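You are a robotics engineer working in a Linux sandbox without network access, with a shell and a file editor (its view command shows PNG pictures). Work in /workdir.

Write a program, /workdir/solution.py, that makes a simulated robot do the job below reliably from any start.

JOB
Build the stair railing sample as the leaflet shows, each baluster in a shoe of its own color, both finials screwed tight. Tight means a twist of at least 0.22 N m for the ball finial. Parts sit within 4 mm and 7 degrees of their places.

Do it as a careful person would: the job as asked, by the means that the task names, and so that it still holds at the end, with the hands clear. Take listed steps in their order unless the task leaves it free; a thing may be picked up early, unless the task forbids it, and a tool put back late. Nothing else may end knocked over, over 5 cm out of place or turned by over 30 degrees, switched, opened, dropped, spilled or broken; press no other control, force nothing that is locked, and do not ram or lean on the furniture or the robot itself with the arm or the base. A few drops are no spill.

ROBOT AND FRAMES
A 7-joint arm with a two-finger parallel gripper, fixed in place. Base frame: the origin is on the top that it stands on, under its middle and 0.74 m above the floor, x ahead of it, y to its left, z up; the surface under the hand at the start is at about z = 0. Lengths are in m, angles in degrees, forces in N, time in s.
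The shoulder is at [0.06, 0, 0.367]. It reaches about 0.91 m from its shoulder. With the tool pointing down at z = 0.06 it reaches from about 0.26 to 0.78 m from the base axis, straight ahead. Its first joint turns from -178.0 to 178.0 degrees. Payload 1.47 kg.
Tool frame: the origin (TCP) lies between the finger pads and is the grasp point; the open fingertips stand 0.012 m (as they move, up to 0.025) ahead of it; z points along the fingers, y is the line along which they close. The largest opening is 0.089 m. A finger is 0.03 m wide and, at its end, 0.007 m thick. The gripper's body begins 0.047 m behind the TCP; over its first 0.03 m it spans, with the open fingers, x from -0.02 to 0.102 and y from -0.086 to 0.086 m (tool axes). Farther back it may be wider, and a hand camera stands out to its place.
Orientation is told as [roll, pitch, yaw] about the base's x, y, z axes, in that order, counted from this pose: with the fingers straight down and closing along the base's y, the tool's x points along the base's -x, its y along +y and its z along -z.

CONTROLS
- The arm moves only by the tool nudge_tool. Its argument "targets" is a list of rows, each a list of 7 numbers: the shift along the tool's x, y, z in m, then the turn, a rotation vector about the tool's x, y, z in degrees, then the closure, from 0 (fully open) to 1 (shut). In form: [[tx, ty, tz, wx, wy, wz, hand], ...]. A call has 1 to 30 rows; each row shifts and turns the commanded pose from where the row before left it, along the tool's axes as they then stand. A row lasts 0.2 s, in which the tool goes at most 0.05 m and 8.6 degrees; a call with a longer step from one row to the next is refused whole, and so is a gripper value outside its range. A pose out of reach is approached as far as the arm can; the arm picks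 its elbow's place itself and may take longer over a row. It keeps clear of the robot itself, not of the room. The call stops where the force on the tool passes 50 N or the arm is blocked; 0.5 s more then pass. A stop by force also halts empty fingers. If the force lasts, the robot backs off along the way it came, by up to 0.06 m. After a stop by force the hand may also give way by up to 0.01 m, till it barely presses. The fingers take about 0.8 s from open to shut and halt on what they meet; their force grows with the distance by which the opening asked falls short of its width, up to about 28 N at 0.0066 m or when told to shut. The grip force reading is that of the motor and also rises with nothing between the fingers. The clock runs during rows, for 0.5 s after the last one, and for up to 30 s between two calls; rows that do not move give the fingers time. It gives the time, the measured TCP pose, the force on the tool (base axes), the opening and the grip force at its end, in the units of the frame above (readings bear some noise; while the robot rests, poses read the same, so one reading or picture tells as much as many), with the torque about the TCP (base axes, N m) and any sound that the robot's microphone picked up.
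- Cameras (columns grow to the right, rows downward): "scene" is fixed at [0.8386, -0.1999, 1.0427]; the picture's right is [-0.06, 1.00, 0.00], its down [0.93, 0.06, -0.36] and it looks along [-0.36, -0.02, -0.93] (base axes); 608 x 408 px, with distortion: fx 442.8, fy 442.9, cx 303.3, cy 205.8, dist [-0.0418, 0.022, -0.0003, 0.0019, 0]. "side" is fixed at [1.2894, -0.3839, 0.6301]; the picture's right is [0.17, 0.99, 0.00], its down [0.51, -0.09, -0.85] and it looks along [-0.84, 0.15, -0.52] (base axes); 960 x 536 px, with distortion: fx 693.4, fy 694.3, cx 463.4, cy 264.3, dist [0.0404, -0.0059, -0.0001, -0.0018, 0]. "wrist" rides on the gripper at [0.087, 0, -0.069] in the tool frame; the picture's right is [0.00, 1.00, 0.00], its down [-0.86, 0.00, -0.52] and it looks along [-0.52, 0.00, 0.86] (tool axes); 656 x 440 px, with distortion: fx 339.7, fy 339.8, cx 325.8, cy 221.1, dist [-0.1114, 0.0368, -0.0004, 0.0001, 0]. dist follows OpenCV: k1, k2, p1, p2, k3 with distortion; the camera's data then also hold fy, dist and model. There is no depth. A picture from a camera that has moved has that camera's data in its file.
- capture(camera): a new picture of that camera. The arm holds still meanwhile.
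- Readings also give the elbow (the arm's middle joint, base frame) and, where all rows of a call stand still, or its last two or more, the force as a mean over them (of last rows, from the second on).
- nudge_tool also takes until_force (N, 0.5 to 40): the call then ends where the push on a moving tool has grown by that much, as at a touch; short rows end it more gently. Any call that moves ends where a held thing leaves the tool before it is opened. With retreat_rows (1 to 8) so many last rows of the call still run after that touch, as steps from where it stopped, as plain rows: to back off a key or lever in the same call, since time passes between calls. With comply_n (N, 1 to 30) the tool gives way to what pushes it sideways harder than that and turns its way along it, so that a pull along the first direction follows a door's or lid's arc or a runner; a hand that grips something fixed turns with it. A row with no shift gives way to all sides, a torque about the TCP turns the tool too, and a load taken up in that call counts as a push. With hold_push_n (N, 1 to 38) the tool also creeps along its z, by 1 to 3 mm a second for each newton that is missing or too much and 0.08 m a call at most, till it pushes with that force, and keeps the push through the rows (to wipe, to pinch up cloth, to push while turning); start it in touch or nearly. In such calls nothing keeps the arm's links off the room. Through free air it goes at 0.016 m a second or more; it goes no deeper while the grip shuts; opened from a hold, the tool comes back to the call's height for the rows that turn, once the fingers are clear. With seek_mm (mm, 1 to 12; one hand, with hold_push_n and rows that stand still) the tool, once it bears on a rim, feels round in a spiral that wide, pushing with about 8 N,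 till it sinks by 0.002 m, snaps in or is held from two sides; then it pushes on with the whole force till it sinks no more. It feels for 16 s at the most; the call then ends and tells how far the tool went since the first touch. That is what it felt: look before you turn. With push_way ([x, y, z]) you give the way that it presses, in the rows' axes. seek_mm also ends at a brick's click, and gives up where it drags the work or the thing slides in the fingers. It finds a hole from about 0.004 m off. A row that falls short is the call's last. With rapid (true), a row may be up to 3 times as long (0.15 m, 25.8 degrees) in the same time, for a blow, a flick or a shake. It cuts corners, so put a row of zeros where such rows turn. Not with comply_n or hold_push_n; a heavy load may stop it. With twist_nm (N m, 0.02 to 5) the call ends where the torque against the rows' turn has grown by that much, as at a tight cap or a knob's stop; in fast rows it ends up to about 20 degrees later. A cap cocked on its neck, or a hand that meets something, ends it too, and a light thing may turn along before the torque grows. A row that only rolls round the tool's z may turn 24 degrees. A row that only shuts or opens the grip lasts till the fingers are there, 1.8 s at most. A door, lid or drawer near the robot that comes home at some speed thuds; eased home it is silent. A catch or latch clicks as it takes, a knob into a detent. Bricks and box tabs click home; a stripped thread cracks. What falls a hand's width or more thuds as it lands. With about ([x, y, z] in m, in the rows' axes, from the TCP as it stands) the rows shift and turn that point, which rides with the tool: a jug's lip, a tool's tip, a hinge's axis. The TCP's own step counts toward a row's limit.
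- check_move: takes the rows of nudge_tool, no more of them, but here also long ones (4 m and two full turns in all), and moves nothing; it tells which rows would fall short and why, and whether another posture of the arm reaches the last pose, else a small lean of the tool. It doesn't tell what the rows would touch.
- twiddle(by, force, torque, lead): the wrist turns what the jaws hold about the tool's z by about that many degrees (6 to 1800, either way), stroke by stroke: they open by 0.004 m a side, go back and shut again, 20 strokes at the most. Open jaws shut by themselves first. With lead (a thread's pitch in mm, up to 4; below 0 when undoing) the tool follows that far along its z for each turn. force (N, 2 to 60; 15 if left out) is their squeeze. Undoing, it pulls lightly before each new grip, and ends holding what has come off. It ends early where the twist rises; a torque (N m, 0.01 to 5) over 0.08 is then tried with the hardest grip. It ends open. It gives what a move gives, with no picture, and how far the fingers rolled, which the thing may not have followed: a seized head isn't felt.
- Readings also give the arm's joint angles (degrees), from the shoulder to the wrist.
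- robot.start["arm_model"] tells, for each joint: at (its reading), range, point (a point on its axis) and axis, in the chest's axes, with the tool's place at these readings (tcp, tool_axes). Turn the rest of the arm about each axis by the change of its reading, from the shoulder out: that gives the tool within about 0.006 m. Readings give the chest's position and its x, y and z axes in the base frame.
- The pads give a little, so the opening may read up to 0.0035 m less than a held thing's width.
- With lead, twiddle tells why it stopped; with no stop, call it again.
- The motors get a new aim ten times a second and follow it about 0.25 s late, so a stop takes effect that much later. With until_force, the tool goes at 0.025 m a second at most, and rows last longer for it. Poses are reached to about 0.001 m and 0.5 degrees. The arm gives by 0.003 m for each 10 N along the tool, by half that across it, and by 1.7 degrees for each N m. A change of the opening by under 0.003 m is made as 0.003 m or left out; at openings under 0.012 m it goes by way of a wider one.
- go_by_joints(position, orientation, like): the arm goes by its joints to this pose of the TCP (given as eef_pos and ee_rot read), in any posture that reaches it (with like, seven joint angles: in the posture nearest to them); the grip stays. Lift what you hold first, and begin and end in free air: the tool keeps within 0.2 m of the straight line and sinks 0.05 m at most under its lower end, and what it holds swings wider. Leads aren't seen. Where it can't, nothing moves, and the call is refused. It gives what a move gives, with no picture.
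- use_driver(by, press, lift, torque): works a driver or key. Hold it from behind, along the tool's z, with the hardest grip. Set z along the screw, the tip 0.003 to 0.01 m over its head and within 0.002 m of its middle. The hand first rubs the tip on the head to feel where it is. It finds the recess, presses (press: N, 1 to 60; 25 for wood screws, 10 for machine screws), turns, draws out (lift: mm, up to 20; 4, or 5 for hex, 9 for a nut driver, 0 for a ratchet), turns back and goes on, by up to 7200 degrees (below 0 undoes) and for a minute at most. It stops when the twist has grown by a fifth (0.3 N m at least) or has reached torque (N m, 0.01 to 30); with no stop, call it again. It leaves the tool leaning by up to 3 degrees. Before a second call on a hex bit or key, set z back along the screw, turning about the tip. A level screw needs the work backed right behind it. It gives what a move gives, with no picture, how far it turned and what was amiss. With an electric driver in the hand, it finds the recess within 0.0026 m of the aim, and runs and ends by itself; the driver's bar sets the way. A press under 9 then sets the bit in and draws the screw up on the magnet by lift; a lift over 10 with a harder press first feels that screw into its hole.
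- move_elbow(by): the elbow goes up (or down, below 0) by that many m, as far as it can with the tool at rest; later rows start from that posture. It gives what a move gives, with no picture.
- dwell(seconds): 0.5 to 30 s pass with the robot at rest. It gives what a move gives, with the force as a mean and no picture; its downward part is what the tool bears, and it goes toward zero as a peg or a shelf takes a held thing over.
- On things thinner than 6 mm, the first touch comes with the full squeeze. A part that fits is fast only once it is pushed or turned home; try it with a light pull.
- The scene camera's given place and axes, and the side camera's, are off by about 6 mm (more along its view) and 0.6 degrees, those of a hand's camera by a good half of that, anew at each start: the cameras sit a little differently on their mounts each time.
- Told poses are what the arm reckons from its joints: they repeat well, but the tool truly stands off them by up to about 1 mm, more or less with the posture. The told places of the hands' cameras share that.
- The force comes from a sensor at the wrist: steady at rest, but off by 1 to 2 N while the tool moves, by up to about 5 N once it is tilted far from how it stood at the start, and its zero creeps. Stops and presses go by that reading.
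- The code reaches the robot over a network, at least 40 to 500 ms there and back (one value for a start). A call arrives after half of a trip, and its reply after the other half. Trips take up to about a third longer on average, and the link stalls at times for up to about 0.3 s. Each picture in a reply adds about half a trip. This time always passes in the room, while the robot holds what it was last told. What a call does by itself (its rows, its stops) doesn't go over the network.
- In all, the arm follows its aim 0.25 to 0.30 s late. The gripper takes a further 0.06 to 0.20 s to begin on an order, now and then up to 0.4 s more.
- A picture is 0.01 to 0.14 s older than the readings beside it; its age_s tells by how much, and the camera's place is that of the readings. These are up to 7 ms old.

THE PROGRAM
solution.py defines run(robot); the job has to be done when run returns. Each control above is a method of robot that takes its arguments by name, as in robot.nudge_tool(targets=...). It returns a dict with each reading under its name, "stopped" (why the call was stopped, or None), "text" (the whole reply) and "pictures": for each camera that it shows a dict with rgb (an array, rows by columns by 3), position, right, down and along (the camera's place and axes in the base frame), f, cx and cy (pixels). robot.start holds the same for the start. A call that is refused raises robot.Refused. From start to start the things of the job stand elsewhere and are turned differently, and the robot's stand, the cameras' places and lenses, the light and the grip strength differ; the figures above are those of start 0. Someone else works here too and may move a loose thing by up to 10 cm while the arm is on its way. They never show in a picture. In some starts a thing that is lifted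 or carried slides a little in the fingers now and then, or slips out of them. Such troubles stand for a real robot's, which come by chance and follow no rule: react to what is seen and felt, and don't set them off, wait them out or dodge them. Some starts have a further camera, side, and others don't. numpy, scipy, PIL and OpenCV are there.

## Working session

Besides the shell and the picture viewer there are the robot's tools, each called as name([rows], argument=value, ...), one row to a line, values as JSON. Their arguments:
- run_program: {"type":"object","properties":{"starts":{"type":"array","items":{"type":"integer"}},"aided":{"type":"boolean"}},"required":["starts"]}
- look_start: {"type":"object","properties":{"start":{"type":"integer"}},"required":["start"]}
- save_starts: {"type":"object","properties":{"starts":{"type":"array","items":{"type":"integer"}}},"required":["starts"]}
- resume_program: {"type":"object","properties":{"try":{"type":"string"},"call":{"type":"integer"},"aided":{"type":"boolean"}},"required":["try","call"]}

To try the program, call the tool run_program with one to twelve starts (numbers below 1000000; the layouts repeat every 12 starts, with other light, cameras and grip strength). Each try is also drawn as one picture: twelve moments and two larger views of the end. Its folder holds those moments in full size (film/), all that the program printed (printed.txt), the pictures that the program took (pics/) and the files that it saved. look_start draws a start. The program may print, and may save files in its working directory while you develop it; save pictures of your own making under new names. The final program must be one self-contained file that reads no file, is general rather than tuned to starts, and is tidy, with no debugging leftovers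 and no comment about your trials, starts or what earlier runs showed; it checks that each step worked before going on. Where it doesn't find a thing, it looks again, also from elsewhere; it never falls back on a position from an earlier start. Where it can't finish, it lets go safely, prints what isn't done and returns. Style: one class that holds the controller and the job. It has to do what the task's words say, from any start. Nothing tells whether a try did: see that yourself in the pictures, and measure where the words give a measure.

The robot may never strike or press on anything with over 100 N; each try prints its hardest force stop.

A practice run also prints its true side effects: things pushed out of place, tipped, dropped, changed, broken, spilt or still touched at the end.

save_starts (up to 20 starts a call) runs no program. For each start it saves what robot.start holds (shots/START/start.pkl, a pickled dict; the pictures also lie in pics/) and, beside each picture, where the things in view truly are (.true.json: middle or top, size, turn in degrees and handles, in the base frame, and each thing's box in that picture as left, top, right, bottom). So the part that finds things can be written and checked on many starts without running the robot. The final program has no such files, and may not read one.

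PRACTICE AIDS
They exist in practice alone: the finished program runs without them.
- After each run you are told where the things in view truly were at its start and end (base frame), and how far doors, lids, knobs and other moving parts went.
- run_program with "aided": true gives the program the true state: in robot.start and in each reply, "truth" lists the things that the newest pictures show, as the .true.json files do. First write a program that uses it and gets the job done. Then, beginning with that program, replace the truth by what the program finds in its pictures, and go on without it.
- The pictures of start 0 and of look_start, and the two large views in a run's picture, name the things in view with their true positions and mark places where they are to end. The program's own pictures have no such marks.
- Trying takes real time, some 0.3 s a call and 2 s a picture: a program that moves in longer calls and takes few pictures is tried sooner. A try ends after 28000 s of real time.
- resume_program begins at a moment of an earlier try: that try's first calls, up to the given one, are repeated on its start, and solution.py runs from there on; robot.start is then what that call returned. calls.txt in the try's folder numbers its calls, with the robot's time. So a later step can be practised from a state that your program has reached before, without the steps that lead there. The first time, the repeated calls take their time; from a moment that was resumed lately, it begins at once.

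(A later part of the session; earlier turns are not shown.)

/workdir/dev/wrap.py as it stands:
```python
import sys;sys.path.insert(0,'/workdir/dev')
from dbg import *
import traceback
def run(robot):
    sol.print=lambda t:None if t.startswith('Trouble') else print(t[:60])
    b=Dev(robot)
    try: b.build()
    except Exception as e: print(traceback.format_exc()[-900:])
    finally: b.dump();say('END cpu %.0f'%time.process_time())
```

View /workdir/out/a.png

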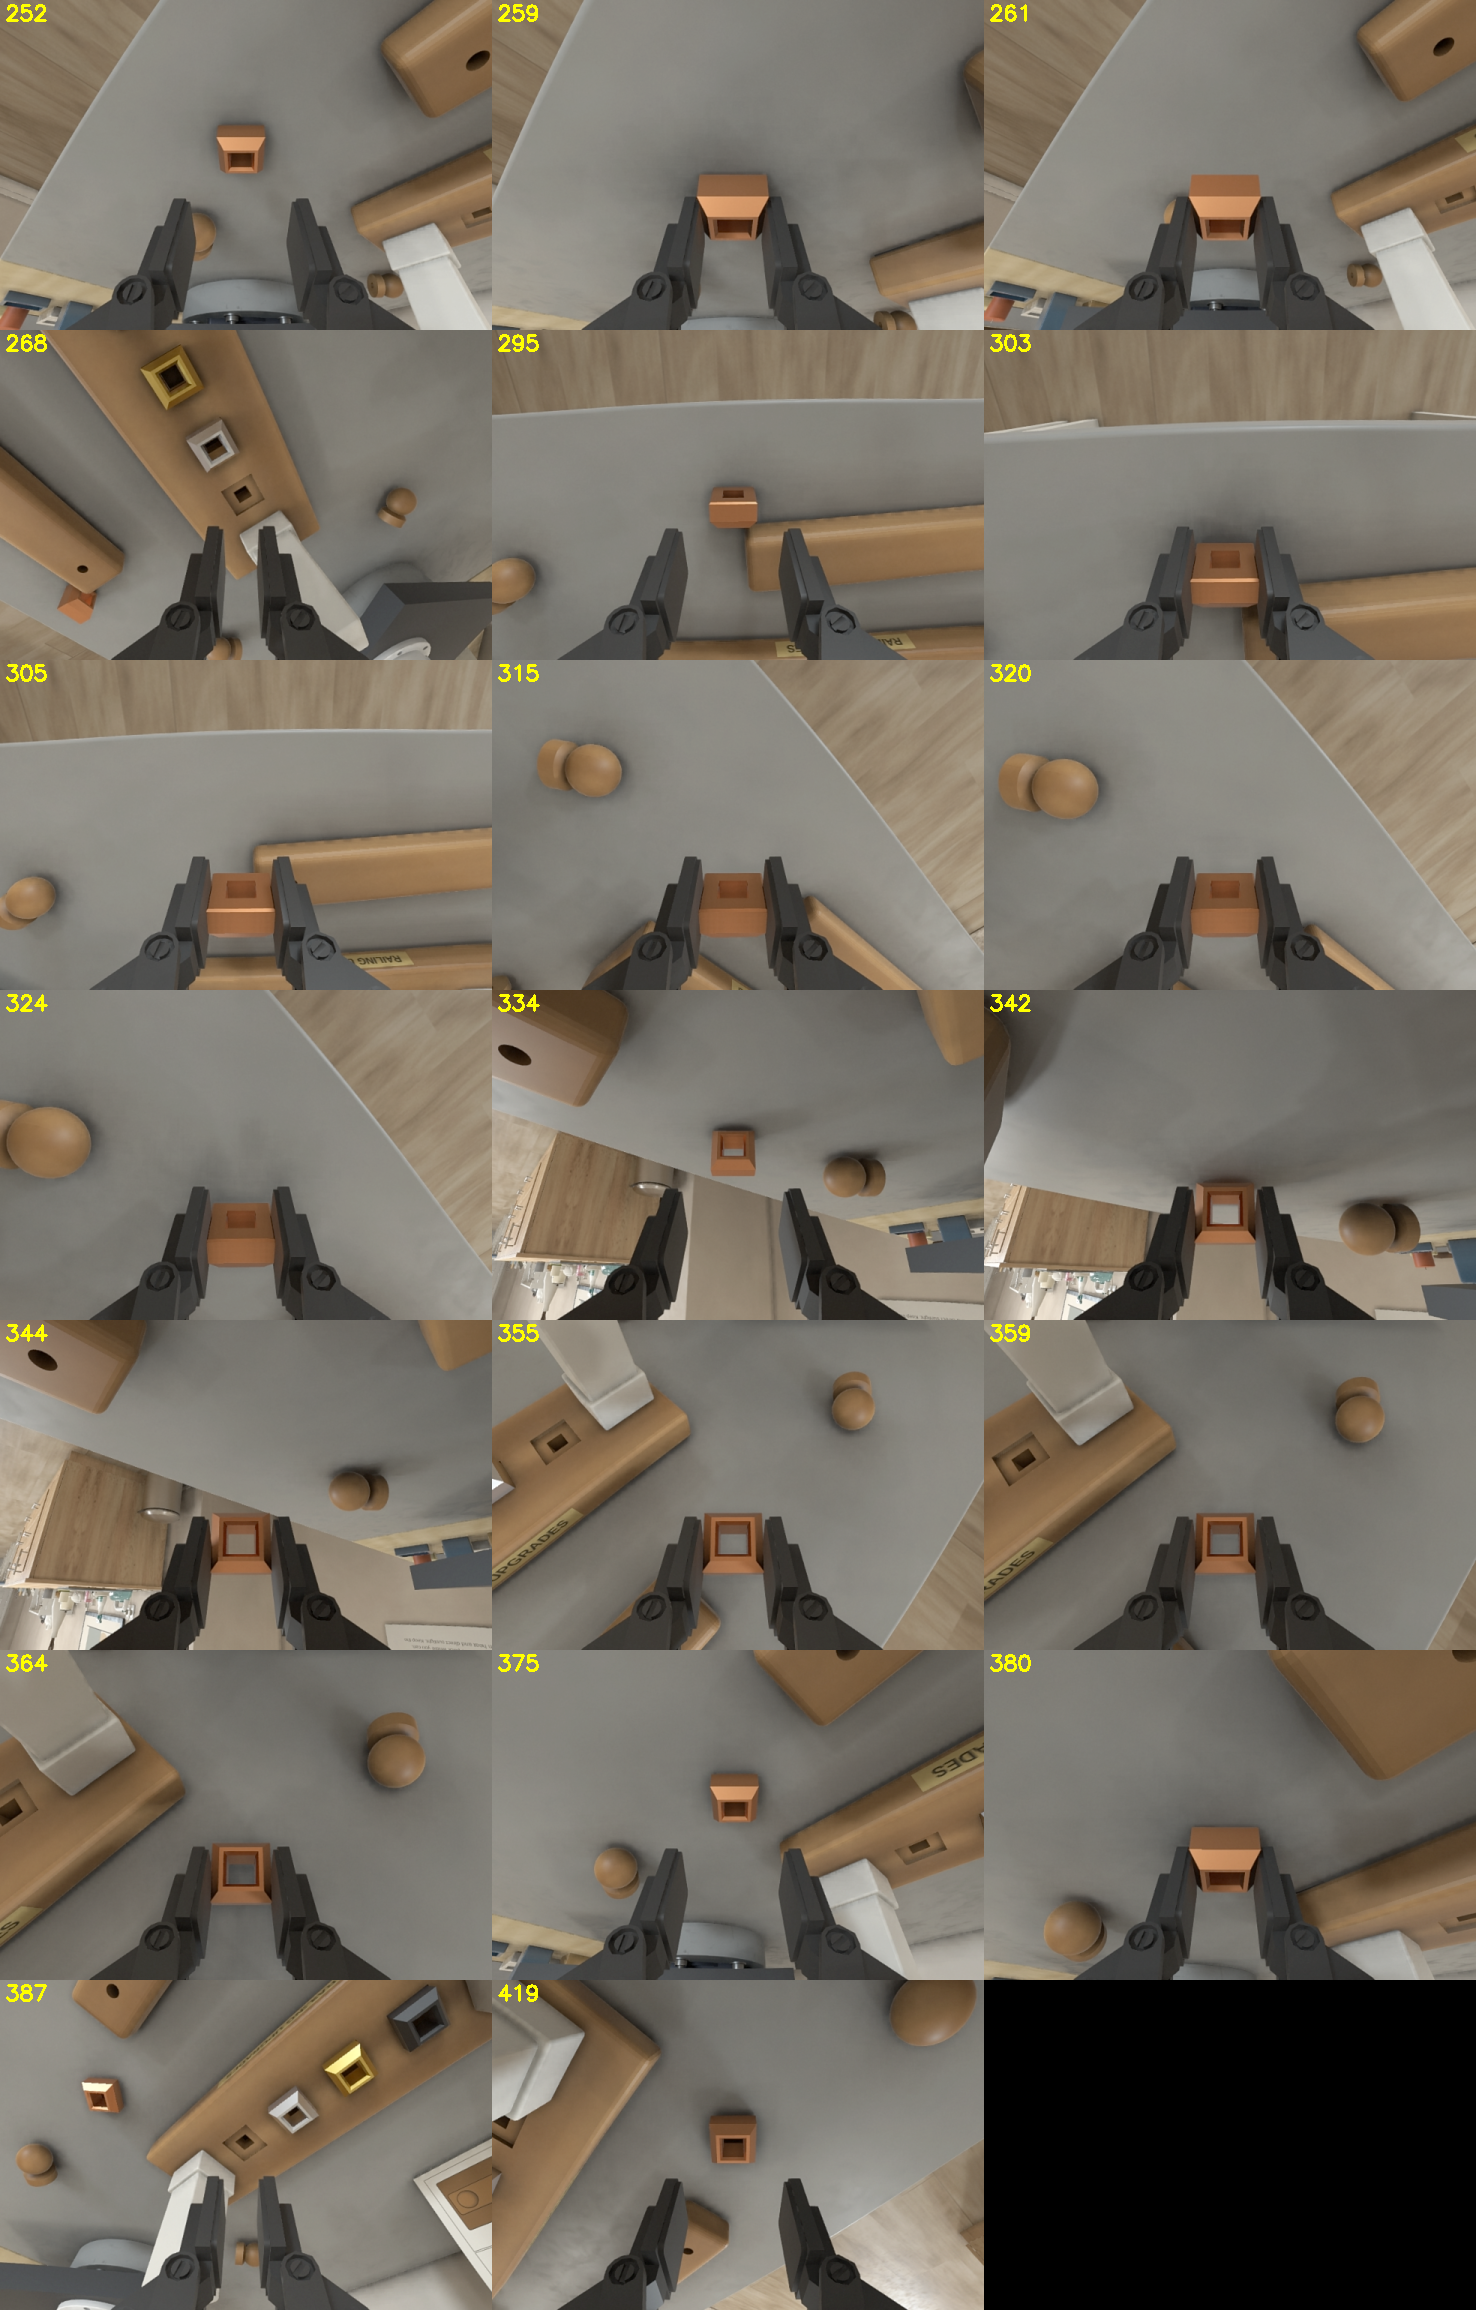

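```bash
cd /workdir/dev; python3 - <<'E'
import cv2,numpy as np
ims=[cv2.imread('/workdir/runs/041_start91/film/'+f) for f in ('07_931s.png','08_1153s.png','09_1417s.png','11_2023s.png')]
print(ims[0].shape)
ims=[cv2.resize(i[0:260,200:520],None,fx=2.4,fy=2.4,interpolation=cv2.INTER_CUBIC) for i in ims]
cv2.imwrite('/workdir/out/a.png',np.vstack([np.hstack(ims[:2]),np.hstack(ims[2:])]))
E
cat parts/20_kin.py; cat parts/40_plan.py
```

```text
(400, 640, 3)

# ---------------------------------------------------------------- the arm

DOWN = turn(1, 180)
SHOULDER = np.array([0.06, 0.0, 0.367])
UPPER_ARM = np.array([0.0525, 0.0, 0.293])
FOREARM = np.array([-0.0775, 0.0, 0.3425])
WRIST_TO_TCP = np.array([-0.076, 0.0, 0.2468])
JOINT_RANGE = np.radians([[-175, 175], [-116, 118], [-175, 175], [-3, 181],
                          [-175, 175], [-95, 178], [-175, 175]])


def forward(joints):
    """Tool poses and the frames of the seven links for a stack of postures."""
    rotation, origin, links = np.eye(3), SHOULDER, []
    for i, offset in enumerate((0, 0, 0, UPPER_ARM, FOREARM, 0, WRIST_TO_TCP)):
        if np.ndim(offset):
            origin = origin + rotation @ offset
        rotation = rotation @ spin(1 if i % 2 else 2, joints[..., i])
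        links.append(pose(rotation, origin))
    return links[-1] @ turn(2, 180), links


def jacobian(links):
    """Tool velocity per joint rate; turns count with a lever of 0.3 m."""
    tcp = links[-1][..., :3, 3]
    columns = []
    for i, link in enumerate(links):
        axis = link[..., :3, 1 if i % 2 else 2]
        columns.append(np.concatenate([np.cross(axis, tcp - link[..., :3, 3]), 0.3 * axis], -1))
    return np.stack(columns, -1)


def postures(tools, step=6.0):
    """All postures that reach each tool pose, sampled over the last joint: (pose index, joints)."""
    q7 = np.radians(np.arange(-168, 169, step))
    index = np.repeat(np.arange(len(tools)), 2 * len(q7))
    side = np.tile(np.repeat([1.0, -1.0], len(q7)), len(tools))
    q7 = np.tile(q7, 2 * len(tools))
    r6 = tools[index, :3, :3] @ spin(2, -q7 - np.pi)
    span = tools[index, :3, 3] - r6 @ WRIST_TO_TCP - SHOULDER
    upper, fore = norm(UPPER_ARM), norm(FOREARM)
    bend = ((span ** 2).sum(1) - upper ** 2 - fore ** 2) / (2 * upper * fore)
    q4 = np.arccos(np.clip(bend, -1, 1)) + np.arcsin(UPPER_ARM[0] / upper) - np.arcsin(FOREARM[0] / fore)
    seen = spin(1, -q4) @ UPPER_ARM + FOREARM
    y6 = r6[:, :, 1]
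    flat = span - (span * y6).sum(1, keepdims=True) * y6
    cos = seen[:, 2] / np.maximum(norm(flat, axis=1), 1e-9)
    sin = side * np.sqrt(np.clip(1 - cos ** 2, 0, 1))
    z4 = cos[:, None] * unit(flat) + sin[:, None] * np.cross(y6, unit(flat))
    x4 = (span - seen[:, 2:] * z4) / seen[:, :1]
    r4 = np.stack([x4, np.cross(z4, x4), z4], -1)
    r3, r56 = r4 @ spin(1, -q4), np.swapaxes(r4, 1, 2) @ r6
    joints = np.stack([np.arctan2(r3[:, 1, 2], r3[:, 0, 2]), np.arccos(np.clip(r3[:, 2, 2], -1, 1)),
                       np.arctan2(r3[:, 2, 1], -r3[:, 2, 0]), q4, np.arctan2(-r56[:, 0, 1], r56[:, 1, 1]),
                       np.arctan2(-r56[:, 2, 0], r56[:, 2, 2]), q7], 1)
    real = (np.abs(bend) < 1) & (np.abs(cos) < 1)
    joints, index = joints[real], index[real]
    mirrored = joints * [1, -1, 1, 1, 1, 1, 1]
    mirrored[:, [0, 2]] -= np.pi * np.sign(mirrored[:, [0, 2]])
    joints, index = np.vstack([joints, mirrored]), np.tile(index, 2)
    inside = joint_margin(joints) > np.radians(6)
    return index[inside], joints[inside]


def joint_margin(joints):
    return np.minimum(joints - JOINT_RANGE[:, 0], JOINT_RANGE[:, 1] - joints).min(-1)


def follow(joints, tools, rounds=5):
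    """The least joint change that brings each posture to its tool pose, and whether it gets there."""
    for _ in range(rounds):
        now, links = forward(joints)
        lean = 0.5 * np.cross(now[:, :3, :3], tools[:, :3, :3], axis=1).sum(2)
        error = np.concatenate([tools[:, :3, 3] - now[:, :3, 3], 0.3 * lean], 1)
        rates = jacobian(links)
        back = np.swapaxes(rates, 1, 2)
        change = (back @ np.linalg.solve(rates @ back + 1e-5 * np.eye(6), error[..., None]))[..., 0]
        joints = joints + change / np.maximum(1, np.abs(change).max(1, keepdims=True) / 0.25)
    return joints, norm(error, axis=1) < 1e-3


# ---------------------------------------------------------------- grips and ways

def covered(grips, width, points):
    """For each grip, the share of these points on a thing's side that the pads cover."""
    side = carry(inv(grips), points)
    return ((np.abs(side[..., 0]) < 0.0155) & (side[..., 2] < fingertip(width))).mean(1)


def shoe_grips():
    """Grips on two of a shoe's straight sides; the more of a side the pads cover, the better."""
    pitch, depth, across = grid(np.arange(-176, 181, 8), np.arange(-0.006, 0.0121, 0.001), [-0.008, 0, 0.008]).T
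    grips = shift(z=0.00625) @ DOWN @ turn(1, pitch) @ shift(across, 0, depth - fingertip(SHOE_WIDTH))
    cover = covered(grips, SHOE_WIDTH, grid(np.linspace(-0.014, 0.014, 15), [0], np.linspace(0.0005, 0.012, 12)))
    good = cover > 0.2
    return grips[good], 4 * (1 - cover[good]), pitch[good]


def bar_grips(alongs, upright):
    """Grips across a baluster; to stand it upright, the hand camera has to sight along it to its tip."""
    pitch, along, depth = grid(np.arange(-40, 36, 5), alongs, np.arange(-0.002, 0.0141, 0.002)).T
    grips = shift(z=along) @ turn(1, -90) @ turn(1, -pitch) @ shift(z=depth - fingertip(BAR_WIDTH))
    cover = covered(grips, BAR_WIDTH, grid(np.linspace(-0.0055, 0.0055, 12), [0], np.linspace(-BAR_HALF, BAR_HALF, 79)))
    cost = 8 * (1 - cover / cover.max()) + 60 * (0.014 - depth) + 60 * np.abs(along - alongs[0])
    return grips, cost + (np.abs(pitch - 20) / 8 + 4 * (pitch < 15) if upright else np.abs(pitch) / 20), pitch


def rail_grips(sides):
    """Grips across the rail from these sides, in degrees from its top."""
    pitch, along, side = grid(np.arange(-40, 41, 10), [0, -0.015, 0.015, -0.03, 0.03], sides).T
    depth, width = 0.009 - 0.0155 * np.abs(np.sin(np.radians(pitch))), RAIL_HEIGHT if sides[0] % 180 else RAIL_WIDTH
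    grips = shift(along, 0, RAIL_HEIGHT / 2) @ turn(0, side) @ DOWN @ shift(z=depth) @ turn(1, pitch)
    return grips @ shift(z=-fingertip(width)), np.abs(pitch) / 20 + 60 * np.abs(along), np.arange(len(grips))


def finial_grips(pitches):
    pitch, depth = grid(pitches, np.arange(0.006, 0.0231, 0.002)).T
    grips = shift(z=BALL_CENTRE - 0.004 * (pitch != 0)) @ DOWN @ turn(1, pitch) @ shift(z=depth - fingertip(0.036))
    return grips, 150 * (0.023 - depth) + (pitch > 0), pitch


def finial_end_grips():
    """Grips on a lying finial's foot and crown, for where there is no room at its sides."""
    depth, flip = grid(np.arange(0.006, 0.0141, 0.002), [-90, 90]).T
    grips = shift(z=FINIAL_HEIGHT / 2) @ turn(0, flip) @ shift(z=depth - fingertip(FINIAL_HEIGHT))
    return grips, 150 * (0.023 - depth), flip


def rough_grips(points):
    """Tool poses that close on the outline of these points, heading by heading, with their costs and the width."""
    tilt, across, depth = grid(np.arange(-80, 81, 10), [0, -0.007, 0.007], [-0.002, 0.003, 0.008]).T
    headings = turn(2, np.arange(180))
    narrowest = headings[np.argmin(np.ptp(headings[:, :3, 1] @ points.T, axis=1))]
    for axes in narrowest @ turn(2, np.arange(0, 360, 15)):
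        low, high = np.percentile(carry(inv(axes), points), [0, 100], axis=0)
        width = high[1] - low[1]
        if width < FULL_OPENING - PLAY:
            tools = axes @ shift(*(low + high) / 2) @ DOWN @ turn(1, tilt) @ shift(across, 0, depth - fingertip(width))
            yield tools, 150 * (width + np.abs(across) - 2 * depth), width


def rest_grips():
    """Grips on one of the rest's two battens."""
    pitch, along, side = grid(np.arange(-45, 46, 15), np.arange(-0.104, 0.105, 0.0104), [-0.055, 0.055]).T
    lowest = np.where(np.abs(np.abs(along) - 0.05) < 0.02, 0.006, 0.0025) + 0.0155 * np.abs(np.sin(np.radians(pitch)))
    grips = shift(along, side, lowest) @ DOWN @ turn(1, pitch) @ shift(z=-fingertip(0.014))
    cover = covered(grips, 0.014, grid(np.arange(-0.097, 0.0971, 0.001), [0], np.linspace(0, 0.0105, 12)))
    good = cover > 0.03
    return grips[good], (0.2 / np.maximum(cover, 0.03) + 20 * np.abs(along))[good], np.flatnonzero(good)


def post_grips():
    """Grips on one of the tread's posts; the lower, the better for dragging it."""
    pitch, facing, height = grid(np.arange(-90, 91, 15), [0, 90, 180, 270], np.arange(0.08, 0.141, 0.02)).T
    grips = shift(POST_X, 0, height) @ turn(2, facing) @ DOWN @ turn(1, pitch) @ shift(z=0.008 - fingertip(POST_WIDTH))
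    return grips, 40 * (height - 0.08), np.arange(len(grips))


def rail_presses():
    """Tool poses with the parted fingertips just above the rail's top, lined up with its length."""
    pitch, along = grid(np.arange(-45, 46, 15), [0, -0.03, 0.03]).T
    lowest = RAIL_HEIGHT + 0.003 + 0.0155 * np.abs(np.sin(np.radians(pitch)))
    grips = shift(along, 0, lowest) @ turn(2, 90) @ DOWN @ turn(1, pitch) @ shift(z=-fingertip(RAIL_WIDTH + PLAY))
    return grips, np.abs(pitch) / 20 + 40 * np.abs(along), np.arange(len(grips))


# For each kind: its width between the fingers, and how far above its place it is lined up.
WIDTH = {"shoe": SHOE_WIDTH, "twisted": BAR_WIDTH, "knuckle": BAR_WIDTH, "rail": RAIL_WIDTH, "finial": 0.036,
         "rest": 0.014, "tread": POST_WIDTH}
RISE = {"shoe": 0.015, "twisted": 0.05, "knuckle": 0.05, "rail": 0.05, "finial": 0.025}
LIFT = 0.015                       # how far a thing is lifted straight up when it is taken
PLAY, LETTING_GO = 0.016, 0.008    # how much wider than a thing the fingers part before and after a grip
# The grips for putting a part in its place, for only moving it, and for sliding a thing on the table.
GRIPS = {"shoe": shoe_grips(), "rail": rail_grips([0]), "finial": finial_grips([0]),
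         **dict.fromkeys(("twisted", "knuckle"), bar_grips([0.058, 0.052, 0.064], True))}
MOVING_GRIPS = {"shoe": [GRIPS["shoe"]], "rail": [GRIPS["rail"], rail_grips([90, -90]), rail_grips([180])],
                "finial": [finial_grips(np.arange(-120, 121, 5)), finial_end_grips()],
                **dict.fromkeys(("twisted", "knuckle"), [bar_grips([0.058, 0.07], False)])}
SLIDING_GRIPS = {"rest": rest_grips(), "tread": post_grips(), "rail": rail_presses()}
RAISING_GRIP = finial_grips([60])[0][1]    # a finial is laid down only where this grip can stand it up again


def width_of(name, grip):
    """A thing's width between the fingers, which may close along its height."""
    kind = kind_of(name)
    return {"finial": FINIAL_HEIGHT, "rail": RAIL_HEIGHT}[kind] if abs(grip[2, 1]) > 0.7 else WIDTH[kind]


def loaded_hand(name, grip):
    """The spheres of the hand and of a thing that it holds in this grip."""
    return np.vstack([hand_spheres(width_of(name, grip)), thing_spheres(kind_of(name), inv(grip))])


def cheapest(choices):
    """The best of these choices, each of which begins with its cost."""
    return min(choices, key=lambda one: one[0])


def fitting(name, grips):
    """Whether the thing keeps clear of the gripper's body in each grip."""
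    hand = hand_spheres(width_of(name, grips[0]))
    return clearance(grips, hand[hand[:, 3] > 0.01], solids_of({name: np.eye(4)})) > 0.002


def backed_off(tools, distances):
    """For each tool pose, the poses that lie these distances behind it."""
    return tools[..., None, :, :] @ shift(z=-np.asarray(distances))


def empty_path(tools):
    """The open hand's way out from a grip."""
    return backed_off(tools, [0, 0.025, 0.05, 0.075])


def loaded_path(name, tools, taking):
    """The hand's way out from a grip with the thing: up, then back. A finial is kept low, since it would roll far.

    A hand that has come in at a flat angle, as it does under an overhang, draws the thing out the same way.
    """
    flat = taking & (tools[..., 2, 2] > -0.6)
    raised = shift(z=np.where(flat, 0.003, LIFT if taking else RISE[kind_of(name)])) @ tools @ shift(z=-0.05 * flat)
    return np.concatenate([backed_off(tools, [0]), backed_off(raised, [0] if name in FINIALS else [0, 0.03, 0.06])], -3)


def ways(paths, things, load, keep=30):
    """Postures in which the arm runs freely along each path of tool poses.

    Returns the path's index, the posture at the path's end, and a cost for cramped postures and a wrist bent back.
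    """
    index, joints = postures(paths[:, 0])
    cost = np.zeros(len(index))
    for step in range(paths.shape[1]):
        if not len(index):
            break
        joints, there = follow(joints, paths[index, step], 4 if step else 1)
        links = forward(joints)[1]
        room, margin = arm_clearance(links, things, load), np.degrees(joint_margin(joints))
        agility = np.linalg.svd(jacobian(links), compute_uv=False)[:, -1]
        cost = np.maximum(cost, 100 * np.maximum(0.04 - room, 0) + np.maximum(25 - margin, 0) / 8
                          + 0.15 / np.maximum(agility, 1e-3) + 5 * (joints[:, 5] < 0))
        good = np.flatnonzero(there & (room > 0.008) & (margin > 5) & (agility > 0.02))
        if not step:
            good = good[np.lexsort((cost[good], index[good]))]
            good = good[np.arange(len(good)) - np.searchsorted(index[good], index[good]) < keep]
        index, joints, cost = index[good], joints[good], cost[good]
    return index, joints, cost


def travel(a, b):
    """Cost of going between postures."""
    return norm((a - b) * [1, 1, 0.8, 0.8, 0.5, 0.5, 0.3], axis=-1)


def sway(a, b):
    """Cost of carrying a thing between postures: the more the tool tilts and strays on the way, the higher."""
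    stray = forward((a + b) / 2)[0] - (forward(a)[0] + forward(b)[0]) / 2
    return travel(a, b) + norm(stray[..., :3, :], axis=-2) @ [0, 1, 5, 10]


def arches(start, goal, highest):
    """Series of postures that take the tool to the goal without swaying it, over higher and wider arches.

    Each arch is first tried from a pillar, on which the lower end is raised to the height of the other.
    """
    ends = np.array([start, goal])
    tools, shares = forward(ends)[0], np.linspace(0, 1, 4 + int(np.abs(goal - start).max() / 0.4))
    pillars = follow(ends, shift(z=tools[:, 2, 3].max() - tools[:, 2, 3]) @ tools, 12)[0]
    bulges = grid([0, 0.015, 0.04, 0.065, 0.1, 0.15, 0.22], [0, 0.06, -0.07, 0.12])
    bulges = bulges[bulges[:, 0] < highest]
    for rise, wide in bulges[np.argsort(norm(bulges, axis=1))]:
        for feet in (pillars, ends) if np.ptp(tools[:, 2, 3]) > 0.05 else (ends,):
            straight = np.array([blend(*forward(feet)[0], share) for share in shares])
            bulge = rise * EZ + wide * unit((straight[:, :3, 3] - SHOULDER) * [1, 1, 0])
            arch = pose(None, (1 - (2 * shares[:, None] - 1) ** 4) * bulge) @ straight
            stops, there = follow(np.linspace(*feet, len(shares)), arch, 8)
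            if there.all() and np.abs(np.diff(stops, axis=0)).max() < 0.9:
                yield [start, *(stop for stop in stops if travel(stop, ends).min() > 0.01), goal]


def route(start, goal, room, rng, highest):
    """Postures between which straight joint moves keep clear; room(postures) gives the clearance.

    Without random numbers, only arches up to this height are tried, which keep the tool steady.
    """
    ends = np.array([start, goal])
    spare = np.minimum(room(ends) - 0.002, 0.7 * room(ends))

    def advance(a, b):
        """The posture up to which the straight way from a to b is clear."""
        line = np.linspace(a, b, 2 + int(np.abs(a - b).max() / 0.012))
        clear = room(line) > np.minimum(0.025 if rng else 0.02, (spare + 0.06 * travel(line[:, None], ends)).min(1))
        return b if clear.all() else line[int(0.8 * np.argmin(clear))]

    def grow(tree, target):
        branch = min(tree, key=lambda stops: travel(stops[-1], target))
        tree.append(branch + [advance(branch[-1], target)])
        return tree[-1]

    def shorten(stops):
        if len(stops) == 1:
            return []
        farthest = next(k for k in range(len(stops) - 1, 0, -1) if k == 1 or advance(stops[0], stops[k]) is stops[k])
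        return [stops[farthest]] + shorten(stops[farthest:])

    if not rng:
        return next((stops[1:] for stops in arches(start, goal, highest)
                     if all(advance(a, b) is b for a, b in zip(stops, stops[1:]))), None)
    if advance(start, goal) is goal:
        return [goal]
    trees, steps, tools = ([[start]], [[goal]]), np.arange(1, 6)[:, None] * 0.025, forward(ends)[0]
    tools = np.concatenate([shift(z=steps) @ tools, tools @ shift(z=-steps)]).reshape(-1, 4, 4)
    escapes = follow(np.resize(ends, (len(tools), 7)), tools, 8)[0]
    for attempt in range(900):
        if attempt < len(escapes):
            target = escapes[attempt]
        else:
            guesses = rng.normal(start + rng.random((60, 1)) * (goal - start), min(0.15 + attempt / 150, 1.5))
            target = guesses[np.argmax((room(guesses) > 0.028) * (1 + (guesses[:, 5] > 0.2)))]
        one = grow(trees[attempt % 2], np.clip(target, *(JOINT_RANGE + [0.05, -0.05]).T))
        other = grow(trees[1 - attempt % 2], one[-1])
        if other[-1] is one[-1]:
            return shorten((one + other[-2::-1])[::-1 if attempt % 2 else 1])
    return None


def clear_way(start, goal, things, load, held, rng=None):
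    """The stops of a clear way between postures. What is held is kept steady if possible, else over the table.

    Without random numbers, only steady ways are tried; on those a finial is kept low, since it would roll far.
    """
    table, ends = things["table"], forward(np.array([start, goal]))[0][:, :3, 3]
    solids = solids_of({**things, "table": shift(z=-0.01) @ table})
    brink = min(from_edge(table, ends).min(), 0.075) - 0.04

    def room(joints, rng, over_table):
        tools, links = forward(joints)
        heights = tools[:, 2, :3] @ load[:, :3].T + tools[:, 2, 3:]
        gaps = [clearance(tools, load, solids), arm_clearance(links, things, load),
                HEADROOM - heights.max(1), 0.1 * joint_margin(joints)]
        gaps += [0.45 * (heights - load[:, 3]).min(1)] if rng or held not in FINIALS else []
        gaps += [from_edge(table, tools[:, :3, 3]) - brink] if over_table else []
        return np.min(gaps, 0)

    manners = [(None, True)] * bool(held) + [(rng, True)] * bool(held and rng) + [(rng, False)] * bool(rng)
    for manner in manners:
        stops = route(start, goal, lambda joints: room(joints, *manner), manner[0], 0.05 if held in FINIALS else 1)
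        if stops:
            return stops
    return None


def near_chord(start, goal):
    """Whether the tool stays near the straight line in a straight joint move."""
    track = forward(np.linspace(start, goal, 13))[0][:, :3, 3]
    bulge = norm(track - np.linspace(track[0], track[-1], 13), axis=1).max()
    return bulge < 0.1 and track[:, 2].min() > track[[0, -1], 2].min() - 0.025 and np.abs(goal - start).max() < 2
```

View /workdir/out/a.png

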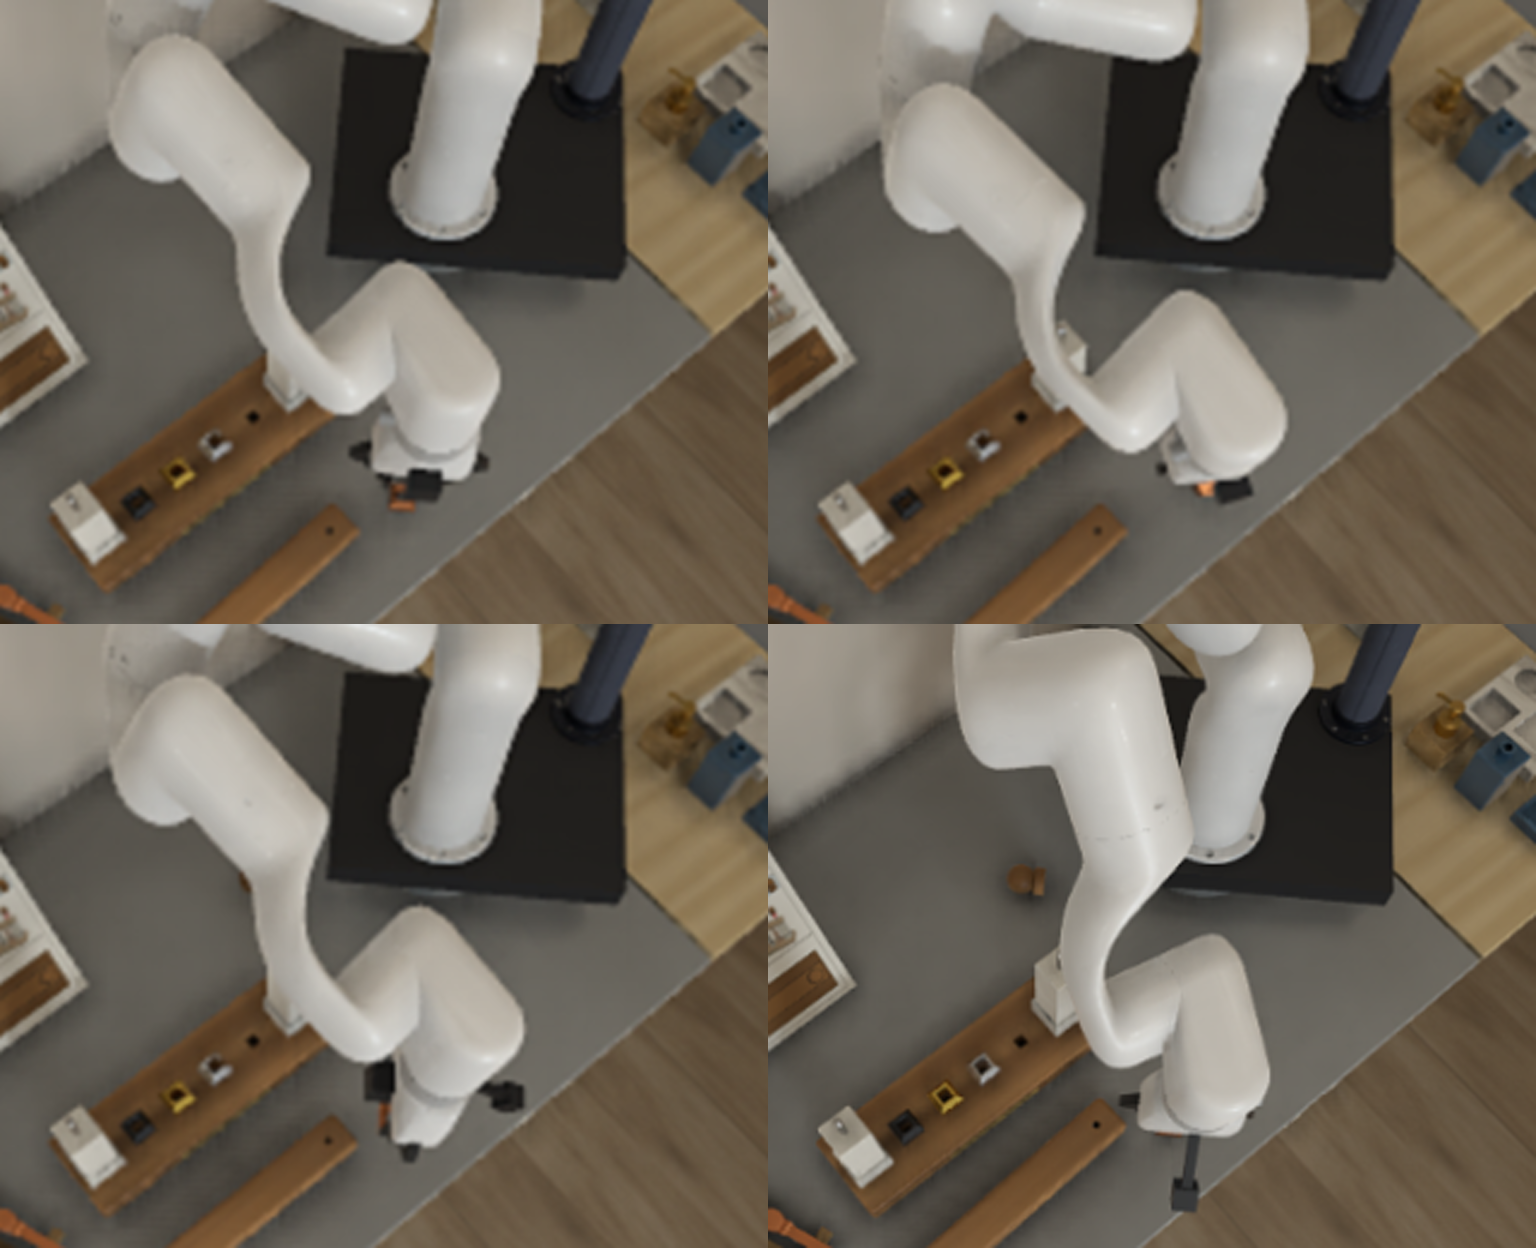

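```bash
cd /workdir; cat > dev/peek.py <<'E'
def run(robot):
    print(robot.start['text'][:900])
E
cp dev/peek.py solution.py; sed -n 330,348p runs/041_start91/calls.txt
```

```text
330 530.0 s nudge_tool
331 531.6 s nudge_tool
332 532.6 s go_by_joints
333 535.4 s go_by_joints
334 538.2 s go_by_joints
335 539.0 s nudge_tool
336 540.1 s nudge_tool
337 540.2 s capture
338 541.8 s nudge_tool
339 543.7 s nudge_tool
340 544.6 s nudge_tool
341 546.1 s nudge_tool
342 546.2 s capture
343 548.3 s nudge_tool
344 549.6 s nudge_tool
345 550.9 s nudge_tool
346 552.4 s go_by_joints
347 553.2 s nudge_tool
348 553.4 s capture
```

resume_program(try="041_start91", call=343)

```text
start 91: the program ran to its end; ended at 548 s after 0 calls; force stops 0; side effects: none; picture: runs/042_start91/film.png
truly, at the start (base frame, m): black baluster shoe middle [0.24, 0.14, 0.01], turned 10.0 degrees; black twisted baluster middle [0.617, -0.476, 0.018], turned 156.0 degrees; gold baluster shoe middle [0.307, -0.035, 0.01], turned 158.0 degrees; gold knuckle baluster middle [0.664, -0.497, 0.018], turned 156.0 degrees; silver baluster shoe middle [0.406, 0.013, 0.01], turned -26.0 degrees; silver twisted baluster middle [0.712, -0.519, 0.018], turned 156.0 degrees; copper baluster shoe middle [0.175, -0.073, 0.01], turned -97.0 degrees; copper knuckle baluster middle [0.569, -0.455, 0.018], turned 156.0 degrees; oak handrail middle [0.566, -0.198, 0.014], turned -43.0 degrees; ball finial middle [0.286, 0.047, 0.018], turned 169.0 degrees; ball finial middle [0.116, -0.215, 0.018], turned 89.0 degrees; stair tread middle [0.393, -0.258, 0.098], turned 135.0 degrees; railing leaflet middle [0.353, -0.623, 0.133], turned 135.0 degrees
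truly, at the end (base frame, m): black baluster shoe middle [0.451, -0.318, 0.037], turned 134.0 degrees; black twisted baluster middle [0.617, -0.476, 0.018], turned 156.0 degrees; gold baluster shoe middle [0.412, -0.278, 0.037], turned 135.0 degrees; gold knuckle baluster middle [0.664, -0.497, 0.018], turned 156.0 degrees; silver baluster shoe middle [0.374, -0.238, 0.037], turned -45.0 degrees; silver twisted baluster middle [0.712, -0.519, 0.018], turned 156.0 degrees; copper baluster shoe middle [0.369, -0.059, 0.01], turned -3.0 degrees; copper knuckle baluster middle [0.569, -0.455, 0.018], turned 156.0 degrees; oak handrail middle [0.566, -0.198, 0.014], turned -43.0 degrees; ball finial middle [0.286, 0.047, 0.018], turned 169.0 degrees; ball finial middle [0.116, -0.215, 0.018], turned 89.0 degrees; stair tread middle [0.393, -0.258, 0.098], turned 135.0 degrees
time_s: 548.3
eef_pos: [0.3756, -0.0592, 0.0817]
ee_rot: [-0.1, -15.7, -179.7]
contact_force: [-0.2, -0.3, -0.6]
moment: [0.04, -0.02, -0.01]
opening: 0.0
finger_force: 20.2
joint angles: [72.5, 66.3, -76.8, 139.4, 68.8, 71.7, -57.3]
elbow: [0.1909, 0.245, 0.4742]
joints allow a turn about the tool's z of: [230.0, -160.0]
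chest position: [-0.0, 0.0001, 0.3669]
chest axes: [[1.0, 0.0, 0.0], [0.0, 1.0, 0.0], [0.0, 0.0, 1.0]]
stopped in row 6: the held thing left the tool; the commanded pose is now the measured one
```

```bash
cd /workdir; cp dev/wrap.py solution.py; cat dev/lg.sh dev/at.sh
```

```text
#!/bin/bash
# lg.sh RUN  -> compact trouble summary
for d in /workdir/runs/$1*; do echo "== $(basename $d) $(grep -E '^END' $d/log.txt) $(tail -1 $d/printed.txt | cut -c1-150)"; grep -E "^TROUB|^INJECT" $d/log.txt | sed -E "s/TROUBLE the arm was stopped on its way/slip/; s/TROUBLE (the )?/| /; s/INJECT ([a-z ]*).*/| >\1/" | tr '\n' ' '; echo; done
#!/bin/bash
# at.sh RUN CALL before after [width]
f=/workdir/runs/$1/log.txt; n=$(grep -nE "#$2( |$)" $f | head -1 | cut -d: -f1); sed -n "$((n-$3)),$((n+$4))p" $f | grep -v "TEXT stopped in row" | sed -E 's/ M\[[^]]*\]//; s/, /,/g; s/  +/ /g' | cut -c1-${5:-130}
```

run_program(starts=[91,92,94], aided=true)

```text
start 91: the program ran to its end; ended at 1509 s after 777 calls; force stops 0; side effects: none; picture: runs/043_start91/film.png
truly, at the start (base frame, m): black baluster shoe middle [0.24, 0.14, 0.01], turned 10.0 degrees; black twisted baluster middle [0.617, -0.476, 0.018], turned 156.0 degrees; gold baluster shoe middle [0.307, -0.035, 0.01], turned 158.0 degrees; gold knuckle baluster middle [0.664, -0.497, 0.018], turned 156.0 degrees; silver baluster shoe middle [0.406, 0.013, 0.01], turned -26.0 degrees; silver twisted baluster middle [0.712, -0.519, 0.018], turned 156.0 degrees; copper baluster shoe middle [0.175, -0.073, 0.01], turned -97.0 degrees; copper knuckle baluster middle [0.569, -0.455, 0.018], turned 156.0 degrees; oak handrail middle [0.566, -0.198, 0.014], turned -43.0 degrees; ball finial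 middle [0.286, 0.047, 0.018], turned 169.0 degrees; ball finial middle [0.116, -0.215, 0.018], turned 89.0 degrees; stair tread middle [0.393, -0.258, 0.098], turned 135.0 degrees; railing leaflet middle [0.353, -0.623, 0.133], turned 135.0 degrees
truly, at the end (base frame, m): black baluster shoe middle [0.452, -0.319, 0.037], turned 135.0 degrees; black twisted baluster middle [0.452, -0.318, 0.088], turned -45.0 degrees; gold baluster shoe middle [0.413, -0.278, 0.037], turned 135.0 degrees; gold knuckle baluster middle [0.412, -0.278, 0.088], turned -45.0 degrees; silver baluster shoe middle [0.373, -0.239, 0.037], turned -45.0 degrees; silver twisted baluster middle [0.373, -0.239, 0.088], turned -45.0 degrees; copper baluster shoe middle [0.334, -0.199, 0.037], turned -135.0 degrees; copper knuckle baluster middle [0.334, -0.199, 0.088], turned -45.0 degrees; oak handrail middle [0.393, -0.258, 0.17], turned -45.0 degrees; ball finial middle [0.492, -0.359, 0.208], turned -58.0 degrees; ball finial middle [0.293, -0.157, 0.208], turned -118.0 degrees; stair tread middle [0.393, -0.258, 0.098], turned 135.0 degrees; railing leaflet middle [0.353, -0.623, 0.133], turned 135.0 degrees
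The railing is built.

start 92: the program ran to its end; ended at 2649 s after 1509 calls; force stops 0; side effects: none; picture: runs/043_start92/film.png
truly, at the start (base frame, m): black baluster shoe middle [0.04, 0.3, 0.01], turned -37.0 degrees; black twisted baluster middle [0.733, 0.23, 0.018], turned 176.0 degrees; gold baluster shoe middle [0.294, 0.325, 0.01], turned 67.0 degrees; gold knuckle baluster middle [0.785, 0.227, 0.018], turned 176.0 degrees; silver baluster shoe middle [0.201, 0.198, 0.01], turned 8.0 degrees; silver twisted baluster middle [0.837, 0.224, 0.018], turned 176.0 degrees; copper baluster shoe middle [0.103, 0.281, 0.01], turned -107.0 degrees; copper knuckle baluster middle [0.682, 0.234, 0.018], turned 176.0 degrees; oak handrail middle [0.517, 0.349, 0.014], turned 2.0 degrees; ball finial middle [0.151, 0.182, 0.018], turned -79.0 degrees; ball finial middle [0.38, -0.041, 0.018], turned 104.0 degrees; stair tread middle [0.446, 0.159, 0.098], turned -174.0 degrees; railing leaflet middle [0.768, -0.108, 0.133], turned -170.0 degrees
truly, at the end (base frame, m): black baluster shoe middle [0.53, 0.169, 0.037], turned 6.0 degrees; black twisted baluster middle [0.53, 0.168, 0.088], turned -174.0 degrees; gold baluster shoe middle [0.474, 0.162, 0.037], turned 6.0 degrees; gold knuckle baluster middle [0.474, 0.162, 0.088], turned -174.0 degrees; silver baluster shoe middle [0.418, 0.156, 0.037], turned 96.0 degrees; silver twisted baluster middle [0.418, 0.156, 0.088], turned -174.0 degrees; copper baluster shoe middle [0.363, 0.149, 0.037], turned 96.0 degrees; copper knuckle baluster middle [0.362, 0.15, 0.088], turned -174.0 degrees; oak handrail middle [0.446, 0.159, 0.17], turned 6.0 degrees; ball finial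 middle [0.587, 0.175, 0.208], turned 99.0 degrees; ball finial middle [0.305, 0.143, 0.208], turned -21.0 degrees; stair tread middle [0.446, 0.159, 0.098], turned -174.0 degrees; railing leaflet middle [0.768, -0.108, 0.133], turned -170.0 degrees
The railing is built.

start 94: the program ran to its end; ended at 1553 s after 836 calls; force stops 0; side effects: none; picture: runs/043_start94/film.png
truly, at the start (base frame, m): black baluster shoe middle [0.296, -0.251, 0.01], turned -6.0 degrees; black twisted baluster middle [-0.139, -0.448, 0.018], turned 12.0 degrees; gold baluster shoe middle [0.375, -0.049, 0.01], turned -101.0 degrees; gold knuckle baluster middle [-0.19, -0.459, 0.018], turned 12.0 degrees; silver baluster shoe middle [0.288, 0.078, 0.01], turned -78.0 degrees; silver twisted baluster middle [-0.241, -0.47, 0.018], turned 12.0 degrees; copper baluster shoe middle [0.379, -0.14, 0.01], turned -27.0 degrees; copper knuckle baluster middle [-0.089, -0.437, 0.018], turned 12.0 degrees; oak handrail middle [0.163, -0.291, 0.014], turned 51.0 degrees; ball finial middle [0.182, 0.061, 0.018], turned -90.0 degrees; ball finial middle [0.367, 0.055, 0.018], turned -147.0 degrees; stair tread middle [0.082, -0.181, 0.098], turned 49.0 degrees
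truly, at the end (base frame, m): black baluster shoe middle [0.053, -0.238, 0.037], turned 31.0 degrees; black twisted baluster middle [0.054, -0.238, 0.088], turned -149.0 degrees; gold baluster shoe middle [0.102, -0.21, 0.037], turned -149.0 degrees; gold knuckle baluster middle [0.101, -0.209, 0.088], turned -149.0 degrees; silver baluster shoe middle [0.15, -0.181, 0.037], turned -149.0 degrees; silver twisted baluster middle [0.15, -0.18, 0.088], turned 31.0 degrees; copper baluster shoe middle [0.198, -0.152, 0.037], turned -59.0 degrees; copper knuckle baluster middle [0.198, -0.152, 0.088], turned -149.0 degrees; oak handrail middle [0.126, -0.195, 0.17], turned 30.0 degrees; ball finial middle [0.248, -0.123, 0.208], turned 13.0 degrees; ball finial middle [0.004, -0.267, 0.208], turned 20.0 degrees; stair tread middle [0.126, -0.195, 0.098], turned 31.0 degrees
The railing is built.
```

```bash
cd /workdir/dev; bash lg.sh 043; python3 -c "
import numpy as np
print(np.hypot(0.126-0.082,-0.195+0.181))"
```

```text
== 043_start91 END cpu 163 The railing is built.
| there is no grip on the silver bar #393 
== 043_start92 END cpu 476 The railing is built.
| arm was stopped while lifting the gold shoe #98 | arm was stopped while lifting the gold shoe #133 | arm fell short #340 | there is no grip on the copper shoe #566 | arm was stopped while lifting the copper shoe #719 | arm was stopped while lifting the copper shoe #785 | arm was stopped while drawing the copper shoe out #831 slip #1342 
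== 043_start94 END cpu 160 The railing is built.
| fingers did not close on the copper shoe #234 
0.046173585522460786
```

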